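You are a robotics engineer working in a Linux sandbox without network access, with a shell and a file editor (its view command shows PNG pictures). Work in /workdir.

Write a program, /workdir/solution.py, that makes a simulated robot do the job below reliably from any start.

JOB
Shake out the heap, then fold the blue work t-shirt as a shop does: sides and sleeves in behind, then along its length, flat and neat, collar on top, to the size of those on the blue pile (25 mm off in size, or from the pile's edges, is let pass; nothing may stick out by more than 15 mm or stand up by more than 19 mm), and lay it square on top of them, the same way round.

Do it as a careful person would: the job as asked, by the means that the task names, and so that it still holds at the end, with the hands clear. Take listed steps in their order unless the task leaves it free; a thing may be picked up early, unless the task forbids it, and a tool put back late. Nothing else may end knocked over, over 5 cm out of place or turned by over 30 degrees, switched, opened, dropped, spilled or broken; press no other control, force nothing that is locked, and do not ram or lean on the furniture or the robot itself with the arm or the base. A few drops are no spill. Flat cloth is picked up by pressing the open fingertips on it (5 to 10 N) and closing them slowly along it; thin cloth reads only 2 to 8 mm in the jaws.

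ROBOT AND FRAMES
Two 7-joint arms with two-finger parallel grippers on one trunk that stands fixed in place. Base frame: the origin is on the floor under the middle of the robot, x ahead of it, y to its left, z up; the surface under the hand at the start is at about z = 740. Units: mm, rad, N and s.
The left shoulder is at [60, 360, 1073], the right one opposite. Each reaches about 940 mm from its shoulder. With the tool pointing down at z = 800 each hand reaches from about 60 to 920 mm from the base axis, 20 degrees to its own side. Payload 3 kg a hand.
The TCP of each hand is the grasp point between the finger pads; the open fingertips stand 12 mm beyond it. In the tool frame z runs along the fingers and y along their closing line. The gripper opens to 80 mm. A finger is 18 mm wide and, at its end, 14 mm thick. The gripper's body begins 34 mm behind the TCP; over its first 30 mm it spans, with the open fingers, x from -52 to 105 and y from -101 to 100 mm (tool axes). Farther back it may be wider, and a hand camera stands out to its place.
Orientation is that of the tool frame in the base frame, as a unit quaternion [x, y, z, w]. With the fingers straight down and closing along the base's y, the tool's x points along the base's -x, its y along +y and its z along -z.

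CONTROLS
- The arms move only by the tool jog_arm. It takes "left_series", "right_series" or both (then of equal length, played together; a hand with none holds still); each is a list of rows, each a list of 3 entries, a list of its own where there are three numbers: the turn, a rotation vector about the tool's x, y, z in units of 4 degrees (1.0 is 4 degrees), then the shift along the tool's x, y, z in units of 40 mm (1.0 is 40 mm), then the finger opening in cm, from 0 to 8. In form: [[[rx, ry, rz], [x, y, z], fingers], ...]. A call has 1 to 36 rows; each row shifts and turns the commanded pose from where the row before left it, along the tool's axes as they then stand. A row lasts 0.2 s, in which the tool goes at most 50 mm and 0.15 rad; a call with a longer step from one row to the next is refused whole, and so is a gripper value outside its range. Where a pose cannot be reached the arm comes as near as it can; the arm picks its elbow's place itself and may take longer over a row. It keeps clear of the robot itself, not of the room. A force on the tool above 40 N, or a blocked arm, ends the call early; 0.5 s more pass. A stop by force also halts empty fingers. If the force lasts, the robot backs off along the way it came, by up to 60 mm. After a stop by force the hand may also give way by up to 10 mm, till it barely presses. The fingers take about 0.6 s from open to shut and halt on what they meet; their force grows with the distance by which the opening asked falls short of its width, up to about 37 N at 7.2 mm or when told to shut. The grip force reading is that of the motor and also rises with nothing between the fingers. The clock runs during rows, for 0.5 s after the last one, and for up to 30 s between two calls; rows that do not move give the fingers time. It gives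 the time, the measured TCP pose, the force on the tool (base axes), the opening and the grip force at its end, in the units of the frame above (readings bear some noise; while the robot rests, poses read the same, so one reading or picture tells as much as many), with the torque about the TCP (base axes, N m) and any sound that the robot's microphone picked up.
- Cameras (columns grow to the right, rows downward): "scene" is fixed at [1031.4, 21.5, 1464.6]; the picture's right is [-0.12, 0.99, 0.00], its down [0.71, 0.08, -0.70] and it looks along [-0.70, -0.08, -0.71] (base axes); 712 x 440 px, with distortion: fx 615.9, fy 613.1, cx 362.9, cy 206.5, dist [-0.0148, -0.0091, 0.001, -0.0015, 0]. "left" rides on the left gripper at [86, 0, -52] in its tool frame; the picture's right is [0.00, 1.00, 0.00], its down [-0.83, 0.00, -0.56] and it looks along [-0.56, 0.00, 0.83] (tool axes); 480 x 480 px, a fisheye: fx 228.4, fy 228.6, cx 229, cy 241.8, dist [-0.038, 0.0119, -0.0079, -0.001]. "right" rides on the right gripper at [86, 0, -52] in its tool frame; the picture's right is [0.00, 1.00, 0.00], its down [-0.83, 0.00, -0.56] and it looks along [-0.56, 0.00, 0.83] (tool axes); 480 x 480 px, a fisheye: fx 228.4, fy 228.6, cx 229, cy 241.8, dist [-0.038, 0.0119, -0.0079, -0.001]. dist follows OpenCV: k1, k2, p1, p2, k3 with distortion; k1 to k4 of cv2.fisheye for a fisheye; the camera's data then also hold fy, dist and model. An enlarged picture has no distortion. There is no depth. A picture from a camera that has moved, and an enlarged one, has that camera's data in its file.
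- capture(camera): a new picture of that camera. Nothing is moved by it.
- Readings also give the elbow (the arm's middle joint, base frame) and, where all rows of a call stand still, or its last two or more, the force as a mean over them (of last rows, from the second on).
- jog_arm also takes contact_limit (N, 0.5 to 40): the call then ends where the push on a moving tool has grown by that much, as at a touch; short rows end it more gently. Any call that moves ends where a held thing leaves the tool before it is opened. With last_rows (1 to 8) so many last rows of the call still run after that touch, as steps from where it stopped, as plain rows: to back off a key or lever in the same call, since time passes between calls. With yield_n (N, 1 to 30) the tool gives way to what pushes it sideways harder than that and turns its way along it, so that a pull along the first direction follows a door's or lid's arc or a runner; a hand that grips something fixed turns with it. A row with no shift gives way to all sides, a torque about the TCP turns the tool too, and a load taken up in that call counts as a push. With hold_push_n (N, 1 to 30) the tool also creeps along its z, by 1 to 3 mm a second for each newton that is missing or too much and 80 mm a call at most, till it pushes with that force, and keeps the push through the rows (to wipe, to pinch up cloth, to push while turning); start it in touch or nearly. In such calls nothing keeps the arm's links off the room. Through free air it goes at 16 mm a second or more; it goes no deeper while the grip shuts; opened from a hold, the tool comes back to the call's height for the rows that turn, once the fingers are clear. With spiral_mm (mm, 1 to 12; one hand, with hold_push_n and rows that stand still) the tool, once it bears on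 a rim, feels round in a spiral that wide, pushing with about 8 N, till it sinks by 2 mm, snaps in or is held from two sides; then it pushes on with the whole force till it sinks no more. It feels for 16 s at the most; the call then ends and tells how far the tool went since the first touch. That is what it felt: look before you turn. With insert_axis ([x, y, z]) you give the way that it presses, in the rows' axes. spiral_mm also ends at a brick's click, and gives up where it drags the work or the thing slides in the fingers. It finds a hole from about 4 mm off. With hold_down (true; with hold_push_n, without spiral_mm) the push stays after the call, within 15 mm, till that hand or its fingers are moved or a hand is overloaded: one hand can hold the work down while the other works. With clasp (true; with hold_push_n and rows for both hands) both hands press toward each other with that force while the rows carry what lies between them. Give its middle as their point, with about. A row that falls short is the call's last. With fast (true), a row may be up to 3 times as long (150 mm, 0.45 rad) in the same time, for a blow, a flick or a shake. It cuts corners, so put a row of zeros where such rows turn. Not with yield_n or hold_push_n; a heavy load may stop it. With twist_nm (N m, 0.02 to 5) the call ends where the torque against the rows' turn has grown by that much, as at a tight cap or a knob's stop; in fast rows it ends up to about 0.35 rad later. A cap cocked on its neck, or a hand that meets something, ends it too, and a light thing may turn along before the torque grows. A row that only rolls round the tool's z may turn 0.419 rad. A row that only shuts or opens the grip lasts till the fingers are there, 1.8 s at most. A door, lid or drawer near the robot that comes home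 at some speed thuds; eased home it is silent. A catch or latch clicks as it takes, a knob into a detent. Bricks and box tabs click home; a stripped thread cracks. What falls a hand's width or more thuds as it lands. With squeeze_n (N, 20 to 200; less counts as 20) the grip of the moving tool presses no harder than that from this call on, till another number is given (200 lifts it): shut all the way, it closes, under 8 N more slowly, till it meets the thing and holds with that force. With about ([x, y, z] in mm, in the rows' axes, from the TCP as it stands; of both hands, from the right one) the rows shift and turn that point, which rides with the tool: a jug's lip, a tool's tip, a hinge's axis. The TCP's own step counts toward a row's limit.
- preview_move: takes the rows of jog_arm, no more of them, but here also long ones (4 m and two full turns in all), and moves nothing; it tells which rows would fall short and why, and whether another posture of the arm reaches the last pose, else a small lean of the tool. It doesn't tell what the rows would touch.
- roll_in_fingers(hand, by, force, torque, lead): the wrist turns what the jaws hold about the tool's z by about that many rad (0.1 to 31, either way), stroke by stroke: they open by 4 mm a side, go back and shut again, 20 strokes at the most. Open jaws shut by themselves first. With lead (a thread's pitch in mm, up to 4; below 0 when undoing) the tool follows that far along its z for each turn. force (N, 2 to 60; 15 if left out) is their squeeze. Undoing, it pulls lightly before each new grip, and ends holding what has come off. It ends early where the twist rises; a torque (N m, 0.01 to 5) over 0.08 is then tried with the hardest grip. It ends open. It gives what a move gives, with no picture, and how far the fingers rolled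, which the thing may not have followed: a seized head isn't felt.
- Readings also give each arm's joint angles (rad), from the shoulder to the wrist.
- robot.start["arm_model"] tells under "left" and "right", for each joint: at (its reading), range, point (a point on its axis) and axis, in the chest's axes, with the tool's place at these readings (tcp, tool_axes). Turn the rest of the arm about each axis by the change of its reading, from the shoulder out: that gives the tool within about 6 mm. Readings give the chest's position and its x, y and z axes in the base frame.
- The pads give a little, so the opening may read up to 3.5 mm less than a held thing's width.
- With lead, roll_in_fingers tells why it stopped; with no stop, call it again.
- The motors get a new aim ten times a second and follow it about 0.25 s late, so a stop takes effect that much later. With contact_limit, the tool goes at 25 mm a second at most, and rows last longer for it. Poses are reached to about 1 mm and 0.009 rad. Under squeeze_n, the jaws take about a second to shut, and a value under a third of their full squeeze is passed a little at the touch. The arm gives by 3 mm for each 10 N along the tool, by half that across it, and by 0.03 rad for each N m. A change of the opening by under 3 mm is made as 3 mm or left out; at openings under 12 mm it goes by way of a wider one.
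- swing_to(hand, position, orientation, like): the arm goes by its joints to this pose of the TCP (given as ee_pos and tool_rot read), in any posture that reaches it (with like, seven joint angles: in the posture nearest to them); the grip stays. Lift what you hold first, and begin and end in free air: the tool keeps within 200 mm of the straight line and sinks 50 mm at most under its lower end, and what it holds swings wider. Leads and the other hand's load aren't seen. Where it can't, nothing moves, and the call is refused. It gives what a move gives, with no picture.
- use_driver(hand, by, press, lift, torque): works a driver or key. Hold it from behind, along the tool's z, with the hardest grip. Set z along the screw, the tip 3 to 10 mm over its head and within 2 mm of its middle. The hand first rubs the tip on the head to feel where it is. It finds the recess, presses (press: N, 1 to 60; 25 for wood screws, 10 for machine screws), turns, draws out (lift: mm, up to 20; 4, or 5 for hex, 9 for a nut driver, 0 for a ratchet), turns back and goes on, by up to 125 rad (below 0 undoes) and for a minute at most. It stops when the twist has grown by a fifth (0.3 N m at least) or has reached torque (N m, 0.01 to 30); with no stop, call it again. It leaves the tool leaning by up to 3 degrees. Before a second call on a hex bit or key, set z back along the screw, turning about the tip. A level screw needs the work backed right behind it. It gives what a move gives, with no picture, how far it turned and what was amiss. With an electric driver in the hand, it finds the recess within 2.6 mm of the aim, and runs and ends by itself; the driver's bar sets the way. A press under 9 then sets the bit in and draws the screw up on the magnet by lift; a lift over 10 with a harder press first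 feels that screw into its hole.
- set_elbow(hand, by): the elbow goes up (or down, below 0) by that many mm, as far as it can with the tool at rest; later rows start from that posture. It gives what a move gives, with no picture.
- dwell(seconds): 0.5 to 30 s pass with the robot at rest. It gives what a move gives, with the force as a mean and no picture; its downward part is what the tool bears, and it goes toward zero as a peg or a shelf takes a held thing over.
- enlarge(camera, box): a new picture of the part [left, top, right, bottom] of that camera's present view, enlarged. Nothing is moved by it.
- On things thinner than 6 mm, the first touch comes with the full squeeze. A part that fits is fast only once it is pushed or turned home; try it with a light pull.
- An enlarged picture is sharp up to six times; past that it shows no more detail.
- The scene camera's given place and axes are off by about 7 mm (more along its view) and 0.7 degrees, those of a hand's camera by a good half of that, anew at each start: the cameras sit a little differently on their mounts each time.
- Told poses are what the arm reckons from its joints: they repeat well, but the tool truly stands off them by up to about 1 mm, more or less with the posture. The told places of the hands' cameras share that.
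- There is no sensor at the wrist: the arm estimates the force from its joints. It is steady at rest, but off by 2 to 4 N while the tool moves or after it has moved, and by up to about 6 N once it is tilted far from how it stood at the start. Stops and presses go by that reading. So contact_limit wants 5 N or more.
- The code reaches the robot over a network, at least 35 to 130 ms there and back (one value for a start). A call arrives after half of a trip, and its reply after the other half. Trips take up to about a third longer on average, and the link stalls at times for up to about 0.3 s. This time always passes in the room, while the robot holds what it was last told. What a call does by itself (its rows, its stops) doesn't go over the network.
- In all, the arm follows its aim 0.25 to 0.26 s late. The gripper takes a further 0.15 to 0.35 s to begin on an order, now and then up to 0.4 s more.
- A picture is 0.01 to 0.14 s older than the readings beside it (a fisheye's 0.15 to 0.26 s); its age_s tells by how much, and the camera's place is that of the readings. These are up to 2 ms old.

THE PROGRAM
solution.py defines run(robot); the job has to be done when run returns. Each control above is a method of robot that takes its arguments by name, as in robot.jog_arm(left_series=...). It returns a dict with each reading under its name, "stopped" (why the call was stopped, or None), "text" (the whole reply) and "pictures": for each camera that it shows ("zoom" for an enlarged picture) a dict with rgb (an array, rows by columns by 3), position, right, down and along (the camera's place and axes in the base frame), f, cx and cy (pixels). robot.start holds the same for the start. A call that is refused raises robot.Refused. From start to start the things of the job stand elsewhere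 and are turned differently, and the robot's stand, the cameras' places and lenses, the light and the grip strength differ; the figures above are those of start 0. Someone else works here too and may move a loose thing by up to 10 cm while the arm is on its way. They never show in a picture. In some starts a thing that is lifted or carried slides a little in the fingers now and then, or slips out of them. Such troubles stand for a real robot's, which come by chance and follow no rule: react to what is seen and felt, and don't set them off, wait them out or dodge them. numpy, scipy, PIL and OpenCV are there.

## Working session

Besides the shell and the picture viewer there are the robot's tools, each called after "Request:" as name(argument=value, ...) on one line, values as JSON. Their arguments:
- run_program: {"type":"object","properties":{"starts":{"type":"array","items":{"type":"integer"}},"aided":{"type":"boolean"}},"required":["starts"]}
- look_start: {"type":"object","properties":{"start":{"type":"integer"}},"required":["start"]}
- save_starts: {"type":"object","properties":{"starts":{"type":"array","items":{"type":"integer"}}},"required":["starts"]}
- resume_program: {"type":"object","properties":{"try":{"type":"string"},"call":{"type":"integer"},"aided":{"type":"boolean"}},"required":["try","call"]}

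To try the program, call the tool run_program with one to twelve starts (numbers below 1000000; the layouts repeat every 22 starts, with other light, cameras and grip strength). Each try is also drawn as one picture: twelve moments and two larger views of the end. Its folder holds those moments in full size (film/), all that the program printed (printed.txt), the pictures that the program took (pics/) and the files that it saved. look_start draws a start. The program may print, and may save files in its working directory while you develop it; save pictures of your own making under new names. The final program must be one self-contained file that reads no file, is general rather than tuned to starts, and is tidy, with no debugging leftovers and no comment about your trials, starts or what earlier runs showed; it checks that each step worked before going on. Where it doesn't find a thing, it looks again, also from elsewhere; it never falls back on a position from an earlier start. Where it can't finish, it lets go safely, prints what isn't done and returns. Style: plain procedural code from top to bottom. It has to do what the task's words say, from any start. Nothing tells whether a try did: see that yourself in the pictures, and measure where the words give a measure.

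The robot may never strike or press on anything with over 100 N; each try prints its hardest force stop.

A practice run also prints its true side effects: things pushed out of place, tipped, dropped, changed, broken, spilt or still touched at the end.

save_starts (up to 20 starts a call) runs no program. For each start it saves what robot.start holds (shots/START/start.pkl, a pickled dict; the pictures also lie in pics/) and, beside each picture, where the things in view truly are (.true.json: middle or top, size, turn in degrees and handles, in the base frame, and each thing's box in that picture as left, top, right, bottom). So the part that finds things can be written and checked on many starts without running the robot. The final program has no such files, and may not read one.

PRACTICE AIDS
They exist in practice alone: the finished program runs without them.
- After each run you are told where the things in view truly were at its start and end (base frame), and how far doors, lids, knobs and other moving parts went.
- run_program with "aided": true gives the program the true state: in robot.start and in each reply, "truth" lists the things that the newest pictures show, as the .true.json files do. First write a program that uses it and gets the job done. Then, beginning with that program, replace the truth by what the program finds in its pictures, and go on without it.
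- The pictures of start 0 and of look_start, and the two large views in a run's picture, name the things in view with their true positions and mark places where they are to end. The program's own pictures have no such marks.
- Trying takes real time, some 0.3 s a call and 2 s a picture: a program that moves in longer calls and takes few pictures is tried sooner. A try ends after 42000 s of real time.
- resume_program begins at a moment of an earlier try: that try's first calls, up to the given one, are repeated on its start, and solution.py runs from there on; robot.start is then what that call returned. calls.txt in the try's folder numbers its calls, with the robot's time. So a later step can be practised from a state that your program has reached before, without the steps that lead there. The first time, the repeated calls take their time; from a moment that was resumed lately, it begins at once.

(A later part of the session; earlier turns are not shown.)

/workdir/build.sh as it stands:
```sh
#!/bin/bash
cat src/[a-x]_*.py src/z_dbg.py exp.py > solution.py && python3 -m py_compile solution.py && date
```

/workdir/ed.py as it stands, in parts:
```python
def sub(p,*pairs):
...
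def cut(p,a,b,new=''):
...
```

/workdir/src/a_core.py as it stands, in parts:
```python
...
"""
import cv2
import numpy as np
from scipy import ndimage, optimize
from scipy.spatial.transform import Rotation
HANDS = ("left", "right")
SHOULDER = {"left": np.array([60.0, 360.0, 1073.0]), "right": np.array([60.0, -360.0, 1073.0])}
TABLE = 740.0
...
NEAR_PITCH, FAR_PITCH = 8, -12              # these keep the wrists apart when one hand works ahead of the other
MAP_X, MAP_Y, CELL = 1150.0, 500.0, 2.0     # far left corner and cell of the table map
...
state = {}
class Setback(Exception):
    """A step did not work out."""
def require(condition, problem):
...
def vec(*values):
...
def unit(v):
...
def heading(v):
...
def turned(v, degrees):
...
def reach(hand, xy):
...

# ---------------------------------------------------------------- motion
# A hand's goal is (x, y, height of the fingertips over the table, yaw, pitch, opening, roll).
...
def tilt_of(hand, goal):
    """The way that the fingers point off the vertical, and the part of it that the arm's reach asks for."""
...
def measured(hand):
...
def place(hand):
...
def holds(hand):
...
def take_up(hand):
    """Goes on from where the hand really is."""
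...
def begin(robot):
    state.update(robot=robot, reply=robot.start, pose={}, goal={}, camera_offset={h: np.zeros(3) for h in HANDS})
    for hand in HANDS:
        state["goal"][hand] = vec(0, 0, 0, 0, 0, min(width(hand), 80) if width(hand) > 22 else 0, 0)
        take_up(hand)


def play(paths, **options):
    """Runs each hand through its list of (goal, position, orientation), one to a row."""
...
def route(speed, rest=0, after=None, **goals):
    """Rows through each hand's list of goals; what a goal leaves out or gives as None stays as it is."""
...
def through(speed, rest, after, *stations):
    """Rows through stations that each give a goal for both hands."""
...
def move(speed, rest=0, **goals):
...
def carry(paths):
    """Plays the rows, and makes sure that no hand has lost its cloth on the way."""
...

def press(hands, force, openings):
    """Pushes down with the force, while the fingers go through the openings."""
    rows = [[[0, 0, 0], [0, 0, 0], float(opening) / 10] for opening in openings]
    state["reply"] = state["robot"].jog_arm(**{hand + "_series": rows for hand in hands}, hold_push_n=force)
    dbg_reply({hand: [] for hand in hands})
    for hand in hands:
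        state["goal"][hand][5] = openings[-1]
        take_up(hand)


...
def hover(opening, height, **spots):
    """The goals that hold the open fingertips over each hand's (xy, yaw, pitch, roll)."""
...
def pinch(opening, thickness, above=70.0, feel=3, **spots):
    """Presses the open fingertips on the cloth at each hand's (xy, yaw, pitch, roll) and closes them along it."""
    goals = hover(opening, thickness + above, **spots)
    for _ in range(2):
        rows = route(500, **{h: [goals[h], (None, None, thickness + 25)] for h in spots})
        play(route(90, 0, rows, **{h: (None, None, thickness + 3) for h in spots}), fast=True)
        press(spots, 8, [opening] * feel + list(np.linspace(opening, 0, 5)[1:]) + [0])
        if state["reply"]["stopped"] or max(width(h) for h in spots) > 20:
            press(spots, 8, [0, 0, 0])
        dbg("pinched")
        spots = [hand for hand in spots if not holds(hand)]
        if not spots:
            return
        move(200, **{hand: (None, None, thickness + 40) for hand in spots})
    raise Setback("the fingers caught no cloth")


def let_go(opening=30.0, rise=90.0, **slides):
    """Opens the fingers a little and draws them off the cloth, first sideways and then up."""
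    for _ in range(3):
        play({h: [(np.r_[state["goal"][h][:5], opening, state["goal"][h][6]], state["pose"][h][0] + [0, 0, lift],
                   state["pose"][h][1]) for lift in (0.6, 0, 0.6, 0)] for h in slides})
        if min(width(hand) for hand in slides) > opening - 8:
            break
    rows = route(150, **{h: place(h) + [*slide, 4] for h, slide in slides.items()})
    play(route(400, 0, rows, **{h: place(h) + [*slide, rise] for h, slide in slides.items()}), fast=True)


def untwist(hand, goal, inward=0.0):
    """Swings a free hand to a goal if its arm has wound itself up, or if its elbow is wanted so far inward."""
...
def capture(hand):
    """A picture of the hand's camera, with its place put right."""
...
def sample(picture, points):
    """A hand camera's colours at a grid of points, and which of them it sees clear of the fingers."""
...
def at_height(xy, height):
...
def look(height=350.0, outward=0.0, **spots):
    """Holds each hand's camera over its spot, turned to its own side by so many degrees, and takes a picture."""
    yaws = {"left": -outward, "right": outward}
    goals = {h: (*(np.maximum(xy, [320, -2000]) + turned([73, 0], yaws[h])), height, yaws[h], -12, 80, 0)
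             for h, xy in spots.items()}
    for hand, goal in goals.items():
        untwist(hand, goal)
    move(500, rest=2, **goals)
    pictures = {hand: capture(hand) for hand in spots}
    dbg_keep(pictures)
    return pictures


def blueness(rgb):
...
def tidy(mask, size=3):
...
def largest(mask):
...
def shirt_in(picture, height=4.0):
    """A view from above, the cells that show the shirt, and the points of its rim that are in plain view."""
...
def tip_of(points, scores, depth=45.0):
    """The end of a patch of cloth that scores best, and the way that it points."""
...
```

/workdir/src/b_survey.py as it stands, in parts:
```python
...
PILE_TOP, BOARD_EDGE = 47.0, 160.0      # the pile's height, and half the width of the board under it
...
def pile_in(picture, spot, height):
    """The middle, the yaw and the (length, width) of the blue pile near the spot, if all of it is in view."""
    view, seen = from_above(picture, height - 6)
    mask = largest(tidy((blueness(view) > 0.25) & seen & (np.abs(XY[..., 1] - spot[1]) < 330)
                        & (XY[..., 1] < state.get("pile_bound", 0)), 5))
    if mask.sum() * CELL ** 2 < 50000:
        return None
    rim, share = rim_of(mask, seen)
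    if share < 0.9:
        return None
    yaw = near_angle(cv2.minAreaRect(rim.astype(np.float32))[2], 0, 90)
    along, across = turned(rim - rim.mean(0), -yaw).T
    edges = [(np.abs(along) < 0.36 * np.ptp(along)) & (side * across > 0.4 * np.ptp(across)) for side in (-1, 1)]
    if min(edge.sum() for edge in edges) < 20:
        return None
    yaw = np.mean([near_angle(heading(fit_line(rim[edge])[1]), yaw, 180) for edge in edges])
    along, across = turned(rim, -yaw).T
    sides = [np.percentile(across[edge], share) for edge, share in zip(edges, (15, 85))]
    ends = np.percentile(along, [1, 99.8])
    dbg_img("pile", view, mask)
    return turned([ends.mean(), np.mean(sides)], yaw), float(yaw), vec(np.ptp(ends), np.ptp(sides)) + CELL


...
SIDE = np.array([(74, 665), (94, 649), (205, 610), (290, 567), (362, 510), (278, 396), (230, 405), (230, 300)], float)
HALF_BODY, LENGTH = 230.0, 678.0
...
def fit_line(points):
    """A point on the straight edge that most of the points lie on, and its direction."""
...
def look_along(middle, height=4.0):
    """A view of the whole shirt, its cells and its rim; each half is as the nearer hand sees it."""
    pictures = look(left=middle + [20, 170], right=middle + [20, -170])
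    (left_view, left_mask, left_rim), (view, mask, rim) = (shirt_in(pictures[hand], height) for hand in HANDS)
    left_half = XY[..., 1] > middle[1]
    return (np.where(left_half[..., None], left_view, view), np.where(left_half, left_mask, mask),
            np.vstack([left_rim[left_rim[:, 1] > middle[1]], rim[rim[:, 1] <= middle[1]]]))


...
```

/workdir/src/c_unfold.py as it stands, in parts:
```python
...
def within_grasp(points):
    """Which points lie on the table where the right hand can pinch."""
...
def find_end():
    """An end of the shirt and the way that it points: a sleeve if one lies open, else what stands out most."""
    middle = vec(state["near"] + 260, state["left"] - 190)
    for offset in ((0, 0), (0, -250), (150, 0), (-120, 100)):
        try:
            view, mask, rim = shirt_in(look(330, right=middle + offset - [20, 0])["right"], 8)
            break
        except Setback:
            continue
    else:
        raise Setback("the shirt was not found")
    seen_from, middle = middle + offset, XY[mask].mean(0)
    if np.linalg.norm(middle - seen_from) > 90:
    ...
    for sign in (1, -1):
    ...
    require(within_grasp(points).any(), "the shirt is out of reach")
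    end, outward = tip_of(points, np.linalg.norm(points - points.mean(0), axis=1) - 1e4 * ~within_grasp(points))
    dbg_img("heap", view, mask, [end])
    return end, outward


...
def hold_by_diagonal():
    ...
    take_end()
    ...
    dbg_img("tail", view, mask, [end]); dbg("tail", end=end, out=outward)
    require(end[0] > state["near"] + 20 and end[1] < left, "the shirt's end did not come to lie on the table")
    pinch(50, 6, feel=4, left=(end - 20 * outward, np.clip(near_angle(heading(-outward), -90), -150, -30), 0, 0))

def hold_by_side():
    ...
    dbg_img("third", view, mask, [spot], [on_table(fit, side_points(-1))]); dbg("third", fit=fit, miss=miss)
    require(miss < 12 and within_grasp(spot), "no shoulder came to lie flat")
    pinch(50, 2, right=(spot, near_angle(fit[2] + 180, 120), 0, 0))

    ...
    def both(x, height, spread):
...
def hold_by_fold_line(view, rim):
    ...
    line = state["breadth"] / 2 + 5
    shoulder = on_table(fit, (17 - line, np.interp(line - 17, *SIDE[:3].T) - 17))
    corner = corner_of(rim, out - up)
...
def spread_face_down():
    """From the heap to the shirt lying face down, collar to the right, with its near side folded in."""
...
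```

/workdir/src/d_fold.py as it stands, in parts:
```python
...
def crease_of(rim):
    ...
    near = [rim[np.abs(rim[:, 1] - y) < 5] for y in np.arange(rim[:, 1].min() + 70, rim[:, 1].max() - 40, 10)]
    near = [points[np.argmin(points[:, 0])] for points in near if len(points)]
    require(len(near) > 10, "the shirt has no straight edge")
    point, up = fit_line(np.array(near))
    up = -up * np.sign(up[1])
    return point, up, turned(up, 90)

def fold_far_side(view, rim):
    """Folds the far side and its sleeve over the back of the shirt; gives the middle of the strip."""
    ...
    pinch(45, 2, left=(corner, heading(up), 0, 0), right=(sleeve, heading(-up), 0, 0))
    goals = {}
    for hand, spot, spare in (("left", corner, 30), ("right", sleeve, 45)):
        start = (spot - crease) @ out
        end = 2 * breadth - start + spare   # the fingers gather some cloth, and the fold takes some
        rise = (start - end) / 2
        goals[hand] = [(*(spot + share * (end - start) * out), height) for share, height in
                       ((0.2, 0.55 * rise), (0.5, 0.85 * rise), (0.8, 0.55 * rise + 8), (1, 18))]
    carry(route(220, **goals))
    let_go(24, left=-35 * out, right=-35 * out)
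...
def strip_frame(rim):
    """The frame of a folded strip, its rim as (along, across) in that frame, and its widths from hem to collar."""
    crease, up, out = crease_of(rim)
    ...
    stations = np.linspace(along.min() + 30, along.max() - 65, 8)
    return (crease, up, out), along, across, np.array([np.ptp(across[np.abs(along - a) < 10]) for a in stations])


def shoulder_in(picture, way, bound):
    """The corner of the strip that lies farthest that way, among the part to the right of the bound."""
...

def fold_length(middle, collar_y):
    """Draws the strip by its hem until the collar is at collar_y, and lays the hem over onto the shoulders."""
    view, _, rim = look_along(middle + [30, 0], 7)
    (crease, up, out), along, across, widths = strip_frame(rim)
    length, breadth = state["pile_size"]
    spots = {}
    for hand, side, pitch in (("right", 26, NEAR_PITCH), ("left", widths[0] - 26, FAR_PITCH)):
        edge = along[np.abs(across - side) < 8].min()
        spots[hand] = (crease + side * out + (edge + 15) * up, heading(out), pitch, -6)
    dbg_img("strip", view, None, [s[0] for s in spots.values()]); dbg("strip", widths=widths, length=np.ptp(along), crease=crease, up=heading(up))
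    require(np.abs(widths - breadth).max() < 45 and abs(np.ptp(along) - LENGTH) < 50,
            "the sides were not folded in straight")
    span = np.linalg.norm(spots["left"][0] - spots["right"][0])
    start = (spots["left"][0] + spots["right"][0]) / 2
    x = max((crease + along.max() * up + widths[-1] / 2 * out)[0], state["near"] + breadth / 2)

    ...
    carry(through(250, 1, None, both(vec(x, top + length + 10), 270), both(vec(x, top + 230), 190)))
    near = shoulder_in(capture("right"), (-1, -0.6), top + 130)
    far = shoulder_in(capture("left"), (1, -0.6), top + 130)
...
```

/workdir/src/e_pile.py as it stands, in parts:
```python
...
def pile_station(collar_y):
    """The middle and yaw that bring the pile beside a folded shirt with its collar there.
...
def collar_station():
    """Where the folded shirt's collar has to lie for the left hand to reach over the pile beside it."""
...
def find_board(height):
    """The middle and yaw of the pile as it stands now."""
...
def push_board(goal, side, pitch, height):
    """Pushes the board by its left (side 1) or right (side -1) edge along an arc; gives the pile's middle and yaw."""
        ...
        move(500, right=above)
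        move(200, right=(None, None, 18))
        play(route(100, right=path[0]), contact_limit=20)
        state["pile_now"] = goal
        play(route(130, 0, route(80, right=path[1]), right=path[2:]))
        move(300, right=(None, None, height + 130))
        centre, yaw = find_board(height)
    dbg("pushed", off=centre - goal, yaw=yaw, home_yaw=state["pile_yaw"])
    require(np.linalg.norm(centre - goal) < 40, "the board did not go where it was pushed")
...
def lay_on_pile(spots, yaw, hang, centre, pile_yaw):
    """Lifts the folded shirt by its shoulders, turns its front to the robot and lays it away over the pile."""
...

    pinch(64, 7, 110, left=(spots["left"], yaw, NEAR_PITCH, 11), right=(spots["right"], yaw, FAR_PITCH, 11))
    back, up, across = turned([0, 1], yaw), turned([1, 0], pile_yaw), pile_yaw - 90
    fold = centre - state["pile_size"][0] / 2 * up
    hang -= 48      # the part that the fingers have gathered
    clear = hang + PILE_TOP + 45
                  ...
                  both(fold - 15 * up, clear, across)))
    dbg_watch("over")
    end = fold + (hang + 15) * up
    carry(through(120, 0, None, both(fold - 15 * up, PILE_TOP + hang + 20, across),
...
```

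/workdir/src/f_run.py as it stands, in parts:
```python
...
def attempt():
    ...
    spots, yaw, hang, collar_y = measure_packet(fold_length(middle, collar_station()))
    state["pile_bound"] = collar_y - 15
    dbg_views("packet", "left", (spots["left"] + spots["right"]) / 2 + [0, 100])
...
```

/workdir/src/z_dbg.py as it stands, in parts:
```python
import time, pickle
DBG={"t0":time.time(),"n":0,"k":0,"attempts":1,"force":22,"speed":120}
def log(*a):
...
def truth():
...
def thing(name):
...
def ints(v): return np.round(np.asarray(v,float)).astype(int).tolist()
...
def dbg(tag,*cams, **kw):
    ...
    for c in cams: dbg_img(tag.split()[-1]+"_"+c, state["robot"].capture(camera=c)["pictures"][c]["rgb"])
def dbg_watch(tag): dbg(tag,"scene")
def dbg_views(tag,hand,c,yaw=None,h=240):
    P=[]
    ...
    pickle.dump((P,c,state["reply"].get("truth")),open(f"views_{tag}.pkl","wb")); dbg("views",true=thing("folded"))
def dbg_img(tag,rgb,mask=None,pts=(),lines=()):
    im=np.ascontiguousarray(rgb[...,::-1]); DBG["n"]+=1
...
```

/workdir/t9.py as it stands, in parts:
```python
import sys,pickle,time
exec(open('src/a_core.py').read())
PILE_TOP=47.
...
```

View /workdir/m.png

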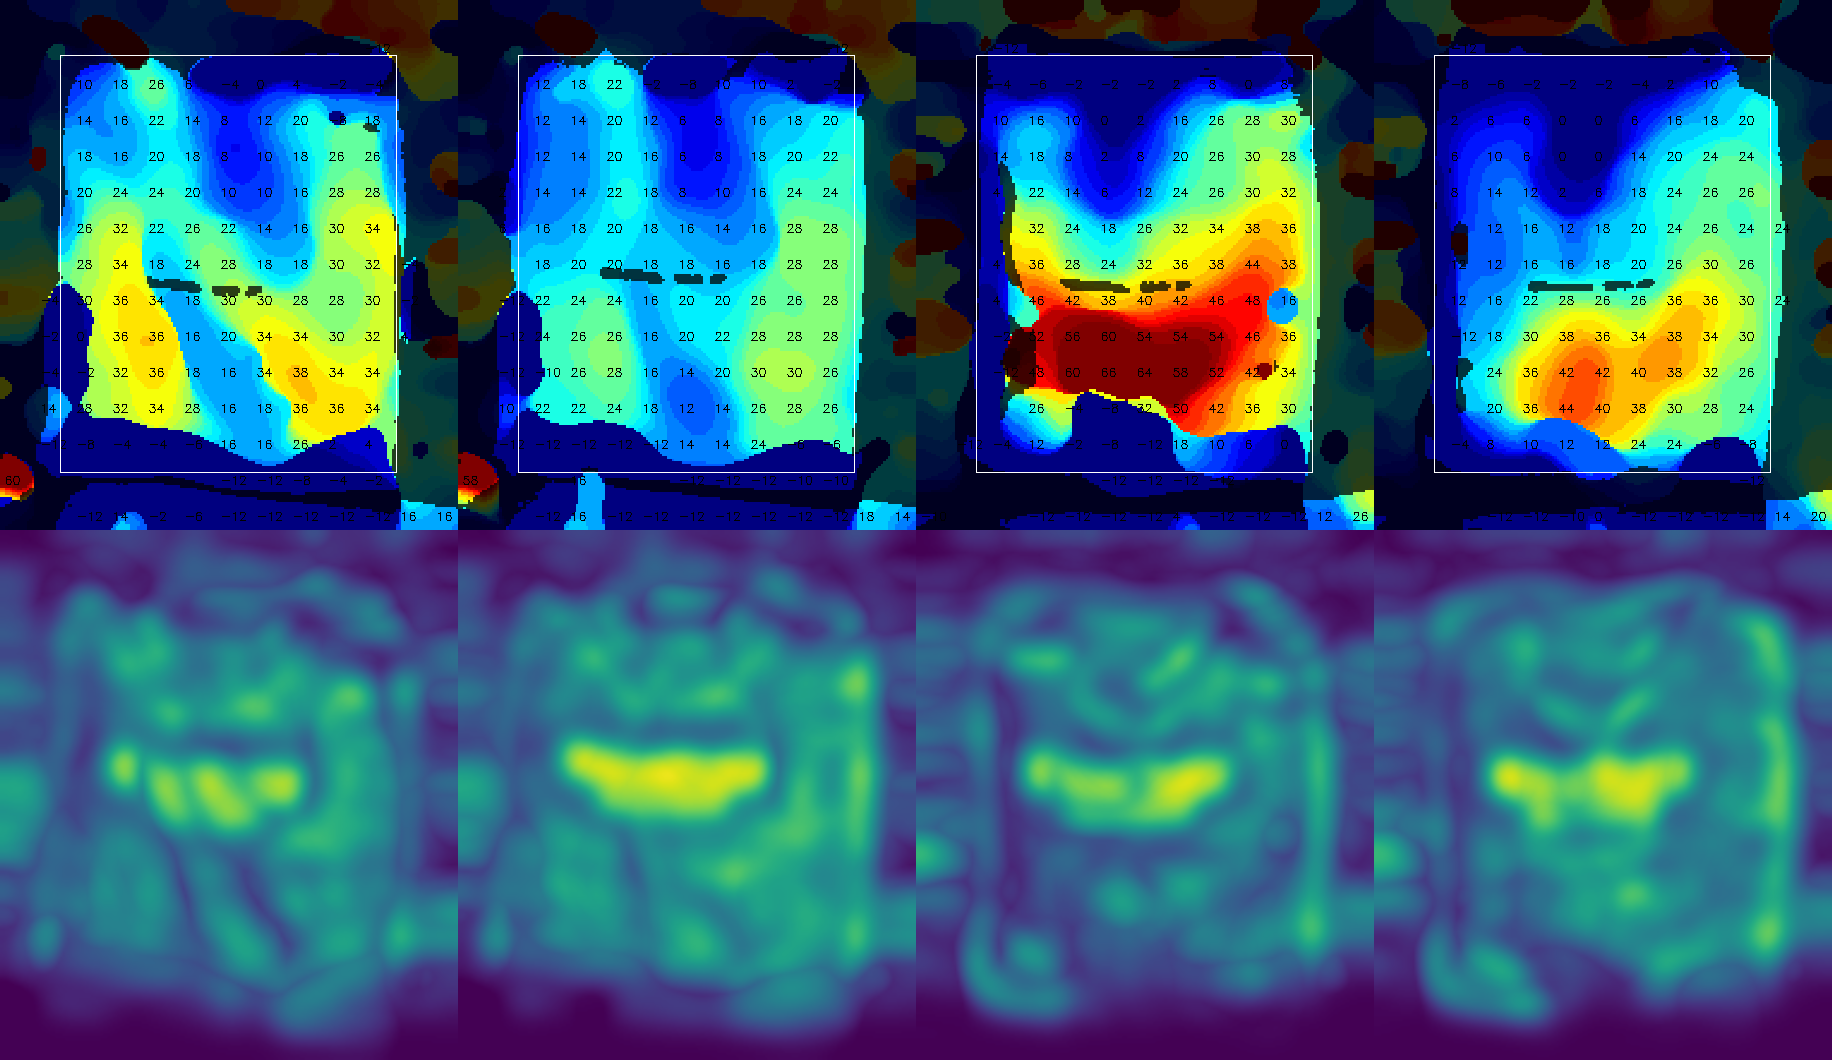

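```bash
cd /workdir; cat > e1.py <<'E'
from ed import *
sub('src/a_core.py',
('''import cv2
import numpy as np
''','''from contextlib import suppress

import cv2
import numpy as np
'''),
('''    state.update(robot=robot, reply=robot.start, pose={}, goal={}, camera_offset={h: np.zeros(3) for h in HANDS})
''','''    state.update(robot=robot, reply=robot.start, pose={}, goal={}, camera_offset={h: np.zeros(3) for h in HANDS},
                 pile_bound=0.0, board_moved=False, on_pile=False, dropped=vec(0, 0))
'''),
('''def press(hands, force, openings):
    """Pushes down with the force, while the fingers go through the openings."""
    rows = [[[0, 0, 0], [0, 0, 0], float(opening) / 10] for opening in openings]
''','''def park(hand):
    """Takes a free hand out of the other's way."""
    x, y, height = place(hand)
    side = np.sign(SHOULDER[hand][1])
    move(500, **{hand: [(x, y + 110 * side * (side * y < 300), max(height, 200)), (450, 480 * side, 330, 0, 0, 80, 0)]})


def press(hands, force, openings, slide=()):
    """Pushes down with the force, while the fingers go through the openings and then through the steps of a slide."""
    rows = [[[0, 0, 0], [0, 0, 0], float(opening) / 10] for opening in openings]
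    rows += [[[0, 0, 0], (step / 40).tolist(), rows[-1][2]] for step in slide]
'''),
('''    goals = hover(opening, thickness + above, **spots)
    for _ in range(2):
''','''    require(all(reach(hand, spot[0]) < 860 for hand, spot in spots.items()), "the cloth is out of reach")
    require(len(spots) == 1 or np.linalg.norm(spots["left"][0] - spots["right"][0]) > 205,
            "the hands have no room side by side")
    goals = hover(opening, thickness + above, **spots)
    for _ in range(2):
'''),
('''    yaws = {"left": -outward, "right": outward}
    goals = {h: (*(np.maximum(xy, [320, -2000]) + turned([73, 0], yaws[h])), height, yaws[h], -12, 80, 0)
             for h, xy in spots.items()}
    for hand, goal in goals.items():
        untwist(hand, goal)
''','''    goals = {}
    for hand, xy in spots.items():
        yaw = outward if hand == "right" else -outward
        goal = goals[hand] = vec(*(np.maximum(xy, [320, -2000]) + turned([73, 0], yaw)), height, yaw, -12, 80, 0)
        lean = tilt_of(hand, goal)[1]       # a hand that has to lean looks farther out
        goal[:2] -= 0.43 * height * lean * unit(goal[:2] - SHOULDER[hand][:2])
        untwist(hand, goal)
'''))
sub('src/b_survey.py',
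('state.get("pile_bound", 0)','state["pile_bound"]'),
('look(left=middle + [20, 170], right=middle + [20, -170])','look(left=middle + [-30, 185], right=middle + [-5, -170])'))
sub('src/c_unfold.py',
('''    end, outward = tip_of(points, np.linalg.norm(points - points.mean(0), axis=1) - 1e4 * ~within_grasp(points))
''','''    handled = np.linalg.norm(points - state["dropped"], axis=1) < 130
    end, outward = tip_of(points, np.linalg.norm(points - points.mean(0), axis=1) - 1e3 * handled
                          - 1e4 * ~within_grasp(points))
'''),
('''    require(end[0] > state["near"] + 20 and end[1] < left, "the shirt's end did not come to lie on the table")
''','''    require(end[1] > left - 370, "the shirt was not taken by an end")
    require(end[0] > state["near"] + 20 and end[1] < left, "the shirt's end did not come to lie on the table")
'''),
('''    require(miss < 12 and within_grasp(spot), "no shoulder came to lie flat")
''','''    if miss > 12 or not within_grasp(spot):
        carry(route(300, left=(x - 310, y - 70, 60)))
        raise Setback("no shoulder came to lie flat")
'''),
('(17 - line, np.interp(line - 17, *SIDE[:3].T) - 17)','(11 - line, np.interp(line - 11, *SIDE[:3].T) - 17)'))
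sub('src/d_fold.py',
('''    near = [points[np.argmin(points[:, 0])] for points in near if len(points)]
    require(len(near) > 10, "the shirt has no straight edge")
    point, up = fit_line(np.array(near))
    up = -up * np.sign(up[1])
''','''    edge = [points[np.argmin(points[:, 0])] for points in near if (points[:, 0] < rim[:, 0].min() + 130).any()]
    require(len(edge) > max(10, 0.4 * len(near)), "the shirt's near edge is not in view")
    point, up = fit_line(np.array(edge))
    up = -up * np.sign(up[1])
    require(abs(heading(up) + 90) < 12, "the shirt lies askew")
'''),
('''    """The frame of a folded strip, its rim as (along, across) in that frame, and its widths from hem to collar."""''',
 '''    """The frame of a folded strip, its rim as (along, across) in that frame, and its two sides from hem to collar."""'''),
('''    return (crease, up, out), along, across, np.array([np.ptp(across[np.abs(along - a) < 10]) for a in stations])
''','''    cuts = [across[np.abs(along - station) < 10] for station in stations]
    require(all(len(cut) for cut in cuts), "the shirt's sides are not in view")
    return (crease, up, out), along, across, np.array([(cut.min(), cut.max()) for cut in cuts])
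'''),
('''    view, _, rim = look_along(middle + [30, 0], 7)
    (crease, up, out), along, across, widths = strip_frame(rim)
''','''    view, _, rim = look_along(middle + [45, 0], 7)
    (crease, up, out), along, across, sides = strip_frame(rim)
    widths = np.ptp(sides, axis=1)
'''),
('''    spots = {}
    for hand, side, pitch in (("right", 26, NEAR_PITCH), ("left", widths[0] - 26, FAR_PITCH)):
        edge''','''    dbg_img("strip", view); dbg("strip", widths=widths, length=np.ptp(along), crease=crease, up=heading(up))
    require(np.abs(widths - breadth).max() < 35 and abs(np.ptp(along) - LENGTH) < 40,
            "the sides were not folded in straight")
    spots, half = {}, max(widths[0] / 2 - 23, 107)
    for hand, offset, pitch in (("right", -half, NEAR_PITCH), ("left", half, FAR_PITCH)):
        side = sides[0].mean() + offset
        edge'''),
('''    dbg_img("strip", view, None, [s[0] for s in spots.values()]); dbg("strip", widths=widths, length=np.ptp(along), crease=crease, up=heading(up))
    require(np.abs(widths - breadth).max() < 45 and abs(np.ptp(along) - LENGTH) < 50,
            "the sides were not folded in straight")
''',''),
('widths[-1] / 2 * out)[0]','sides[-1].mean() * out)[0]'))
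cut('src/d_fold.py','def shoulder_in','def fold_length')
cut('src/d_fold.py','    near = shoulder_in(',None,'''    view, mask, rim = shirt_in(capture("right"), 3)
    tip = rim[:, 1].min()
    side = rim[(np.abs(rim[:, 1] - tip - 125) < 50) & (rim[:, 0] < x - 70), 0]
    require(len(side) > 20 and abs(tip - top) < 50, "the shoulders were not found")
    end, back = vec(np.median(side) + widths[-3:].mean() / 2, tip + 78), vec(0, 1)
    dbg_img("aim", view, mask, [end]); dbg("aim", end=end, x=x, tip=tip, top=top)
    carry(through(160, 0, None, both(end + 70 * back, 120, 0, 5), both(end + 15 * back, 55, 0, 10),
                  both(end, 24, 0, 13)))
    let_go(30, left=-45 * back, right=-45 * back)
    dbg("folded")
    move(500, left=[place("left") + [0, 60, 80]], right=[place("right") + [30, -130, 60], (560, -480, 300, 0, 0, 80, 0)])
    return end + 80 * back


def measure_packet(middle):
    """The spots on the shoulders of the folded shirt, its yaw, its length at them and the y of its collar."""
    view, mask, rim = shirt_in(look(300, left=middle)["left"], 14)
    (crease, up, out), along, across, sides = strip_frame(rim)
    size = vec(np.ptp(along), np.median(np.ptp(sides, axis=1)))
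    dbg_img("packet", view, mask); dbg("packet", size=size, widths=np.ptp(sides, axis=1), mids=sides.mean(1), up=heading(up))
    require(np.abs(size - state["pile_size"]).max() < 32, "the folded shirt has the wrong size")
    spots, lengths = {}, []
    for hand, offset in (("left", -107), ("right", 107)):
        side = np.median(sides.mean(1)) + offset
        line = along[np.abs(across - side) < 6]
        spots[hand] = crease + side * out + (line.max() - 26) * up
        lengths.append(np.ptp(line))
    dbg("ends", lengths=np.array(lengths), left=spots["left"], right=spots["right"])
    return spots, heading(out), np.mean(lengths), rim[:, 1].min()
''')
sub('src/e_pile.py',
('''    for _ in range(3):
        distance = side''','''    for _ in range(4):
        distance = side'''),
('''        move(200, right=(None, None, 18))
        play(route(100, right=path[0]), contact_limit=20)
        state["pile_now"] = goal
        play(route(130, 0, route(80, right=path[1]), right=path[2:]))
''','''        with suppress(Setback):     # the next look tells how far the board went
            move(200, right=(None, None, 18))
            play(route(100, right=path[0]), contact_limit=20)
            state["pile_now"] = goal
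            play(route(130, 0, route(80, right=path[1]), right=path[2:]))
'''),
('pinch(64, 7, 110','pinch(70, 7, 110'),
('hang -= 48 ','hang -= 54 '),
('''    dbg_watch("over")
''','''    dbg("over", "scene", "right")
'''))
cut('src/f_run.py','# ------',None,'''# ---------------------------------------------------------------- smoothing and checking

ON_PILE = CELL * np.moveaxis(np.mgrid[115:-116:-1, 100:-101:-1], 0, -1)     # (along, across) from the pile's middle
INNER = (np.abs(ON_PILE) < [156, 122]).all(-1)


def agreement(pictures, points):
    """How well the grain of the cloth matches between the pictures, if it lies at these points."""
    grains = []
    for picture in pictures:
        rgb, seen = sample(picture, points)
        light = np.log(rgb.sum(2, dtype=np.float32) + 20)
        grain = cv2.GaussianBlur(light, (0, 0), 0.8) - cv2.GaussianBlur(light, (0, 0), 3)
        grain /= np.sqrt(cv2.GaussianBlur(grain ** 2, (0, 0), 4)) + 0.002
        grains.append(grain * cv2.erode(seen.astype(np.uint8), np.ones((15, 15))))
    count = np.count_nonzero(grains, 0)
    pairs = np.sum(grains, 0) ** 2 - np.sum(np.square(grains), 0)
    return cv2.GaussianBlur(pairs / np.maximum(count * (count - 1), 6), (0, 0), 6)


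def scan_pile(centre, yaw):
    """The heights of the pile's top, the cells of its outline and those of its print, from six close views."""
    pictures = [look(250, right=centre + turned(offset, yaw))["right"]
                for offset in ((-75, 95), (-60, 10), (-85, -100), (70, -85), (85, -20), (60, 90))]
    xy, levels = centre + turned(ON_PILE, yaw), PILE_TOP + np.arange(-14, 74, 2.0)
    best = np.argmax([agreement(pictures, at_height(xy, level)) for level in levels], 0)
    heights = ndimage.median_filter(levels[best], 11)
    views, seen = map(np.array, zip(*(sample(picture, at_height(xy, PILE_TOP + 5)) for picture in pictures)))
    outline = largest(tidy(((np.array([blueness(view) for view in views]) > 0.22) | ~seen).all(0) & seen.any(0), 5))
    views, seen = map(np.array, zip(*(sample(picture, np.dstack([xy, TABLE + heights])) for picture in pictures)))
    red = views[..., 0].sum(0) / np.maximum(seen.sum(0), 1)
    printed = (red > 1.6 * np.median(red[INNER]) + 12) & (np.abs(ON_PILE) < [100, 118]).all(-1)
    dbg_scan(pictures, centre, yaw, heights, outline, printed, views.sum(0) / np.maximum(seen.sum(0), 1)[..., None])
    require(printed.sum() * CELL ** 2 > 500, "the topmost shirt does not lie face up")
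    return heights, outline, printed


def print_line(printed, across):
    """How far along the pile the line of the print runs, so far out from the middle."""
    points = ON_PILE[printed]
    return np.polyval(np.polyfit(points[:, 1], points[:, 0], 1), across)


def tug(spot, distance, yaw):
    """Strokes the cloth at the spot on the pile toward the collar."""
    move(500, right=[(*spot, PILE_TOP + 80, yaw, 0, 14, 0), (None, None, PILE_TOP + 35)])
    move(90, right=(None, None, PILE_TOP + 16))
    press(["right"], 5, [14] * 5, [measured("right")[1].inv().apply([*turned([distance / 5, 0], yaw), 0])] * 5)
    move(200, right=(None, None, PILE_TOP + 80))


def pat(centre, yaw, heights):
    """Pats the shirt down where it stands highest."""
    left_over, spots = np.where(INNER, ndimage.gaussian_filter(heights, 3), 0), []
    while left_over.max() > 21 and len(spots) < 16:
        spot = np.clip(ON_PILE.reshape(-1, 2)[np.argmax(left_over)], [-150, -95], [130, 95])
        spots.append((*spot, max(9, 0.5 * left_over.max() - 10)))
        left_over[(np.abs(ON_PILE - spot) < [36, 62]).all(-1)] = 0
    spots.sort(key=lambda spot: heading(spot) % 360)
    high, rows = PILE_TOP + heights[INNER].max() + 16, None
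    move(500, right=(*(centre + turned(spots[0][:2], yaw)), high + 30, yaw, 0, 30, 0))
    for *spot, low in spots:
        rows = route(220, 0, rows, right=(*(centre + turned(spot, yaw)), high))
        rows = route(130, 2, rows, right=(None, None, PILE_TOP + low))
        rows = route(160, 0, rows, right=(None, None, high))
    with suppress(Setback):     # a lump that does not give shows in the next scan
        play(rows)
    move(300, right=(None, None, high + 60))


def smooth_out(centre, yaw, bare):
    """Draws the shoulders out and pats the shirt flat, then compares it with the scan of the bare pile."""
    base, sides = np.median(bare[0][INNER]), vec(-100, 100)
    heights, outline, printed = scan_pile(centre, yaw)
    for turn in range(3):
        shorts = print_line(bare[2], sides) - print_line(printed, sides)
        dbg("smooth", base=base, top=heights[INNER].max() - base, median=np.median(heights[INNER]) - base, shorts=shorts, shift=ON_PILE[printed].mean(0) - ON_PILE[bare[2]].mean(0), box=np.r_[ON_PILE[outline].min(0), ON_PILE[outline].max(0)], true=thing("folded"))
        require(heights[INNER].max() - base < 60, "the shirt is bunched up")
        if heights[INNER].max() - base < 25:
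            break
        for side, short in zip(sides, shorts):
            if short > 8 and turn < 2:
                tug(centre + turned([print_line(printed, side) + 100, side], yaw), min(short + 5, 30), yaw)
        pat(centre, yaw, heights - base)
        heights, outline, printed = scan_pile(centre, yaw)
    dbg("result", top=heights[INNER].max() - base, median=np.median(heights[INNER]) - base, shorts=print_line(bare[2], sides) - print_line(printed, sides), shift=ON_PILE[printed].mean(0) - ON_PILE[bare[2]].mean(0), box=np.r_[ON_PILE[outline].min(0), ON_PILE[outline].max(0)], bare=np.r_[ON_PILE[bare[1]].min(0), ON_PILE[bare[1]].max(0)]); dbg_result()


# ---------------------------------------------------------------- the job

def heap_up(hand):
    """Lifts the shirt clear with one hand and lets it down on the free part of the table."""
    x, y = state["near"] + 170, max((state["left"] + state["pile_left"]) / 2, state["left"] - 220)
    move(300, **{hand: [(None, None, max(place(hand)[2], 450)), (x, y, 720, 0, 0, 0, 0), (x + 180, y, 110)]})
    state["dropped"] = vec(x + 180, y)


def put_down():
    """Lays down whatever the hands hold, lets go and draws them clear."""
    for hand in HANDS:
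        take_up(hand)
    with suppress(Setback):
        for hand, other in (HANDS, HANDS[::-1]):
            if holds(hand) and place(hand)[2] > 120:
                let_go(60, 10, **{other: (0, 0)})
                park(other)
                heap_up(hand)
                state["on_pile"] = False
    with suppress(Setback):
        let_go(60, 60, left=(0, 0), right=(0, 0))
    for hand in sorted(HANDS, key=lambda h: place(h)[0]):
        with suppress(Setback):
            park(hand)


def return_board():
    """Pushes the board back to where it stood."""
    if state["board_moved"]:
        push_board(state["pile"], 1, 9, PILE_TOP + 20 * state["on_pile"])
        state.update(board_moved=False, pile_bound=0.0)


def clear_pile():
    """Takes a badly laid shirt off the pile again."""
    with suppress(Setback):     # the fingers catch nothing on the bare pile
        pinch(60, PILE_TOP + 20, 150, feel=7, left=(state["pile_now"] + [20, 110], 0, 0, 0))
        carry(route(250, left=(None, None, 300)))
    put_down()


def fold_onto_pile():
    """Does the whole job once, from the shirt as it lies."""
    if state["on_pile"]:
        clear_pile()
    return_board()
    middle = fold_length(fold_far_side(*spread_face_down()), collar_station())
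    collar_y = measure_packet(middle)[3]
    state["pile_bound"] = collar_y - 15
    move(500, left=(480, 300, 330, 0, 0, 80, 0))
    state["pile"], state["pile_yaw"] = find_board(PILE_TOP)
    state["board_moved"] = True
    centre, pile_yaw = push_board(pile_station(min(collar_y, -60))[0], -1, 4, PILE_TOP)
    bare = scan_pile(centre, pile_yaw)
    move(500, right=(560, -480, 300, 0, 0, 80, 0))
    spots, yaw, hang, _ = measure_packet(middle)
    move(500, left=(420, 200, 300, 0, 0, 80, 0))
    lay_on_pile(spots, yaw, hang, centre, pile_yaw)
    smooth_out(centre, pile_yaw, bare)


def keep_trying(step, tries, until=np.inf):
    """Repeats a step until it works, within so many tries and that time; gives what went wrong last, if anything."""
    for _ in range(tries):
        try:
            step()
            return None
        except (Setback, ValueError, IndexError, cv2.error) as setback:
            problem = str(setback)
            print("Setback:", problem)
            dbg_setback(setback)
            put_down()
        if state["reply"]["time"] > until:
            break
    return problem


def run(robot):
    begin(robot)
    problem = keep_trying(survey, 3) or keep_trying(fold_onto_pile, 10, DBG["until"])
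    if problem:
        print("Not done: the shirt does not lie neatly folded on the pile;", problem)
    problem = keep_trying(return_board, 3)
    if problem:
        print("Not done: the pile's board is not back in its place;", problem)
    for hand in HANDS:
        with suppress(Setback):
            park(hand)
    dbg("end")
''')
sub('src/e_pile.py',
('''    back, up, across = turned''','''    state["on_pile"] = True
    back, up, across = turned'''),
('''    dbg("pushed", off''','''    dbg_result(); dbg("pushed", off'''))
sub('src/z_dbg.py',('"attempts":1','"until":240'),
('def dbg_watch(tag): dbg(tag,"scene")\n','''def dbg_setback(e):
    import traceback
    if not isinstance(e,Setback): log("!! "+traceback.format_exc())
    dbg("!! setback "+str(e)[:150]+" setback","scene")
def dbg_result():
    t=truth(); T=[x for x in state["reply"].get("truth",[]) if "folded blue" in x["name"] and x["centre"][2]>770]
    if t and T and state["on_pile"]:
        c,y=np.array(T[0]["centre"][:2]),T[0]["yaw"]+90; L=lambda p: ints(turned(np.array(p)[...,:2]-c,-y))
        log(f"[TRUE] t={state['reply']['time']:.1f} top={t['top_z']-787} centre={L(t['centre'])} corners={L(t['corners'])} hem/cuffs={L(t['own_corners'])} neck={L(t['neck'])}")
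def dbg_scan(P,c,yaw,h,outline,printed,col):
    DBG["s"]=DBG.get("s",0)+1; pickle.dump((P,c,state["reply"].get("truth"),yaw),open(f"views_pile{DBG['s']}.pkl","wb"))
    h=h-PILE_TOP; im=cv2.applyColorMap(np.clip(h/55*255,0,255).astype('u1'),cv2.COLORMAP_JET); im[~outline]//=4
    im=cv2.resize(im,None,fx=2,fy=2,interpolation=0); col=cv2.resize(np.clip(col[...,::-1]*1.3,0,255).astype('u1'),None,fx=2,fy=2,interpolation=cv2.INTER_CUBIC)
    for r in range(10,231,15):
        for k in range(10,201,15):
            if outline[r,k]: cv2.putText(im,str(int(h[r,k])),(2*k-8,2*r+4),0,0.4,(0,0,0),1)
    im[cv2.resize(printed.astype('u1'),None,fx=2,fy=2,interpolation=0)>0]=255
    for i in (im,col): cv2.rectangle(i,(61,56),(341,406),(255,255,255),1)
    cv2.imwrite(f"scan{DBG['s']}.png",np.vstack([col,im]))
'''))
cut('src/z_dbg.py','def dbg_views','def dbg_img')
E
python3 e1.py; cp exp.py exp026.py; : > exp.py; ./build.sh; cat fake.py | head -70; cat t7.py; cat dry.py; cat exp024.py; python3 -m pyflakes solution.py 2>&1 | head
```

```text
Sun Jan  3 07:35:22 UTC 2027
"""Kinematic stand-in for the robot: checks rows and reach offline."""
import numpy as np, pickle, kin
from scipy.spatial.transform import Rotation as Rot
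class Fake:
    class Refused(Exception): pass
    def __init__(s, start=0):
        s.start=pickle.load(open(f'/workdir/shots/{start}/start.pkl','rb')); s.t=0
        s.q={h:np.array(s.start[h+'_joint angles']) for h in ('left','right')}
        s.cmd={h:(np.array(s.start[h+'_ee_pos']),Rot.from_quat(s.start[h+'_tool_rot'])) for h in s.q}; s.w={h:80 for h in s.q}
    def reply(s):
        r={'stopped':None,'text':'','time':s.t,'pictures':s.start['pictures']}
        for h in s.q:
            p,R,_,_=kin.fk(h,s.q[h]); r[h+'_ee_pos']=p; r[h+'_tool_rot']=Rot.from_matrix(R).as_quat(); r[h+'_force']=[0,0,0]; r[h+'_grip_width']=max(s.w[h],3); r[h+'_joint angles']=s.q[h]
        return r
    def jog_arm(s, left_series=None, right_series=None, fast=False, **kw):
        n=len(left_series or right_series); s.t+=0.5+0.2*n; worst={}; gap=1e9
        for k in range(n):
            for h,rows in (('left',left_series),('right',right_series)):
                if not rows: continue
                t,d,g=rows[k]; assert np.linalg.norm(d)*40<=(150 if fast else 50)+1e-6 and np.radians(np.linalg.norm(t)*4)<=(0.45 if fast else 0.15)+1e-6 and 0<=g<=8,(rows[k])
                p,R=s.cmd[h]; p=p+R.apply(np.array(d)*40); R=R*Rot.from_rotvec(np.array(t)*4,degrees=True); s.cmd[h]=(p,R); s.w[h]=g*10
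                s.q[h],e,a=kin.ik(h,p,R,s.q[h],25)
                if e+3*a>max(4,worst.get(h,[0])[0]): worst[h]=(e+3*a,k,n,np.round(p),round(e),round(a),np.round(s.q[h],2))
            P={}
            for h in s.q:
                t,R,pts,_=kin.fk(h,s.q[h]); body=[t-R[:,2]*65+R[:,1]*y for y in (-70,0,70)]+[t-R[:,2]*52+R[:,0]*70]
                P[h]=np.vstack([np.linspace(pts[3],pts[4],6),np.linspace(pts[4],pts[6],2),np.linspace(pts[6],t-R[:,2]*65,3),body])
            gap=min(gap,np.linalg.norm(P['left'][:,None]-P['right'][None],axis=2).min())
        for h,v in worst.items(): print('  SHORT',f't={s.t:.1f}',h,*v[1:])
        if gap<150: print('  CLOSE',f't={s.t:.1f}',round(gap),np.round(s.cmd['left'][0]),np.round(s.cmd['right'][0]))
        return s.reply()
    def capture(s,camera): return s.reply()
    def swing_to(s,hand,position,orientation,like=None):
        R=Rot.from_quat(orientation); s.q[hand],e,a=kin.ik(hand,position,R,like,200); s.cmd[hand]=(np.array(position),R); s.t+=3; print('  swing',hand,round(e),round(a)); return s.reply()
import os,sys; exec(open('solution.py').read()); from fake import Fake
exec(open('dry.py').read()); os.makedirs('/tmp/x',exist_ok=True); os.chdir('/tmp/x')
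dbg_keep=lambda *a:None; dbg_img=lambda *a,**k:None; dbg_watch=lambda *a:None
holds=lambda h:True
for near,left,pile,yaw in ((384,174,(617,-716),6),(344,80,(547,-864),0),(242,236,(462,-665),0),(380,274,(622,-616),-8),(244,122,(462,-836),-4)):
    begin(Fake()); state.update(near=near,left=left,pile=vec(*pile),pile_now=vec(*pile),pile_yaw=yaw,pile_size=vec(350,274),breadth=280); mark_pile(state['pile'],yaw)
    print('==',near,left)
    x=max(near+170,500)
    move(400,right=(x,left-690,470,80,0,0),left=(x+70,left-250,3,-90,0,0))
    X=max(near+60,330)+330
    f=vec(0,0,-45); f[:2]=vec(X-65,left-400)-turned([-138,615],-135)
    shirt_in=lambda *a: synth(on_table(f,FULL))
    hold_by_side(); print('q',np.round(state['reply']['right_joint angles'],1)); lay_sideways(None,90); print('q',np.round(state['reply']['right_joint angles'],1))
    c=vec(near+220,-380); tug(c+[100,100],vec(20,0),5,47); pat({"right":[c+[-150,70],c+[100,70]]},60,100,5)
FULL=np.vstack([SIDE[:-1],[(230,0),(-230,0)],(SIDE[:-1]*[-1,1])[::-1]])
def synth(poly):
    m=np.zeros(MAP_SHAPE,np.uint8); cv2.fillPoly(m,[np.round(np.c_[(MAP_Y-poly[:,1])/CELL,(MAP_X-poly[:,0])/CELL]).astype(np.int32)],1)
    rim=max(cv2.findContours(m,cv2.RETR_EXTERNAL,cv2.CHAIN_APPROX_NONE)[0],key=len)[:,0]
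    return np.zeros(MAP_SHAPE+(3,),np.uint8),m>0,XY[rim[:,1],rim[:,0]].astype(float)
def dry_late(first=True):
    G=globals(); cur={}
    G["shirt_in"]=lambda *a: synth(cur['p']); G["holds"]=lambda h:True
    real=G["pinch"]
    def pinch_(*a,**k):
        real(*a,**k)
        if "next" in cur: cur['p']=cur.pop("next")
    G["pinch"]=pinch_
    near,left=state["near"],state["left"]; end=max(near+25,320); y=min(left-45,(left+state["pile_left"]+640)/2)
    P=FULL.copy(); P[:,1]*=678/665; P[:,0]=np.minimum(P[:,0],138)
    cur['p']=on_table(vec(end-20+138,y+15,-90),P)
    view,_,rim=synth(cur['p'])
    look(left=vec(end+250,y-140),right=vec(end+250,y-480))
    mid=fold_far_side(view,rim)
    P[:,0]=np.maximum(P[:,0],-138); cur['p']=on_table(vec(end-20+138,y+15,-90),P)
    cy=collar_station(); cur["next"]=on_table(vec(end-20+138,cy+678,-90),P)
    mid=fold_length(mid,cy)
    P[:,1]=np.maximum(P[:,1],678-353); cur['p']=on_table(vec(end-20+138,cy+678,-90),P)
    spots,yaw,hang,cy=measure_packet(mid); state["pile_bound"]=cy-15
    move(500, left=(480, 300, 330, 0, 0, 80, 0))
    centre,pile_yaw=push_board(pile_station(cy)[0],-1,4,PILE_TOP)
    lay_on_pile(spots,yaw,hang,centre,pile_yaw)
    push_board(state["pile"],1,9,PILE_TOP)
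FULL=np.vstack([SIDE[:-1],[(230,0),(-230,0)],(SIDE[:-1]*[-1,1])[::-1]])
def synth(poly):
    m=np.zeros(MAP_SHAPE,np.uint8); cv2.fillPoly(m,[np.round(np.c_[(MAP_Y-poly[:,1])/CELL,(MAP_X-poly[:,0])/CELL]).astype(np.int32)],1)
    rim=max(cv2.findContours(m,cv2.RETR_EXTERNAL,cv2.CHAIN_APPROX_NONE)[0],key=len)[:,0]
    return np.zeros(MAP_SHAPE+(3,),np.uint8),m>0,XY[rim[:,1],rim[:,0]].astype(float)
def dry_late(first=True):
    G=globals(); cur={}
    G["shirt_in"]=lambda *a: synth(cur['p']); G["holds"]=lambda h:True
    real=G["pinch"]
    def pinch_(*a,**k):
        real(*a,**k)
        if "next" in cur: cur['p']=cur.pop("next")
    G["pinch"]=pinch_
    near,left=state["near"],state["left"]; end=max(near+25,320); y=min(left-45,(left+state["pile_left"]+640)/2)
    P=FULL.copy(); P[:,1]*=678/665; P[:,0]=np.minimum(P[:,0],138)
    cur['p']=on_table(vec(end-20+138,y+15,-90),P)
    view,_,rim=synth(cur['p'])
    look(left=vec(end+250,y-140),right=vec(end+250,y-480))
    mid=fold_far_side(view,rim)
    P[:,0]=np.maximum(P[:,0],-138); cur['p']=on_table(vec(end-20+138,y+15,-90),P)
    cy=collar_station(); cur["next"]=on_table(vec(end-20+138,cy+678,-90),P)
    mid=fold_length(mid,cy)
    P[:,1]=np.maximum(P[:,1],678-353); cur['p']=on_table(vec(end-20+138,cy+678,-90),P)
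    spots,yaw,hang,cy=measure_packet(mid); state["pile_bound"]=cy-15
    move(500, left=(480, 300, 330, 0, 0, 80, 0))
    centre,pile_yaw=push_board(pile_station(cy)[0],-1,4,PILE_TOP)
    lay_on_pile(spots,yaw,hang,centre,pile_yaw)
    push_board(state["pile"],1,9,PILE_TOP)
def run(robot):
    begin(robot); survey()
    c=truth()["centre"]
    move(500,left=(400,520,330,0,0),right=[(c[0]-30,c[1]-230,200,90,0,80),(None,None,8)])
    move(300,right=[(min(c[0]-40,560),min(state["left"]+60,290),12),(None,None,300)])
    move(500,right=(500,-300,330,0)); robot.dwell(seconds=1)
    try: dry_late()
    except Setback as e: log("!! SETBACK",e)
    dbg("end", true=thing("folded") + thing("board"))
python3.13: No module named pyflakes
```

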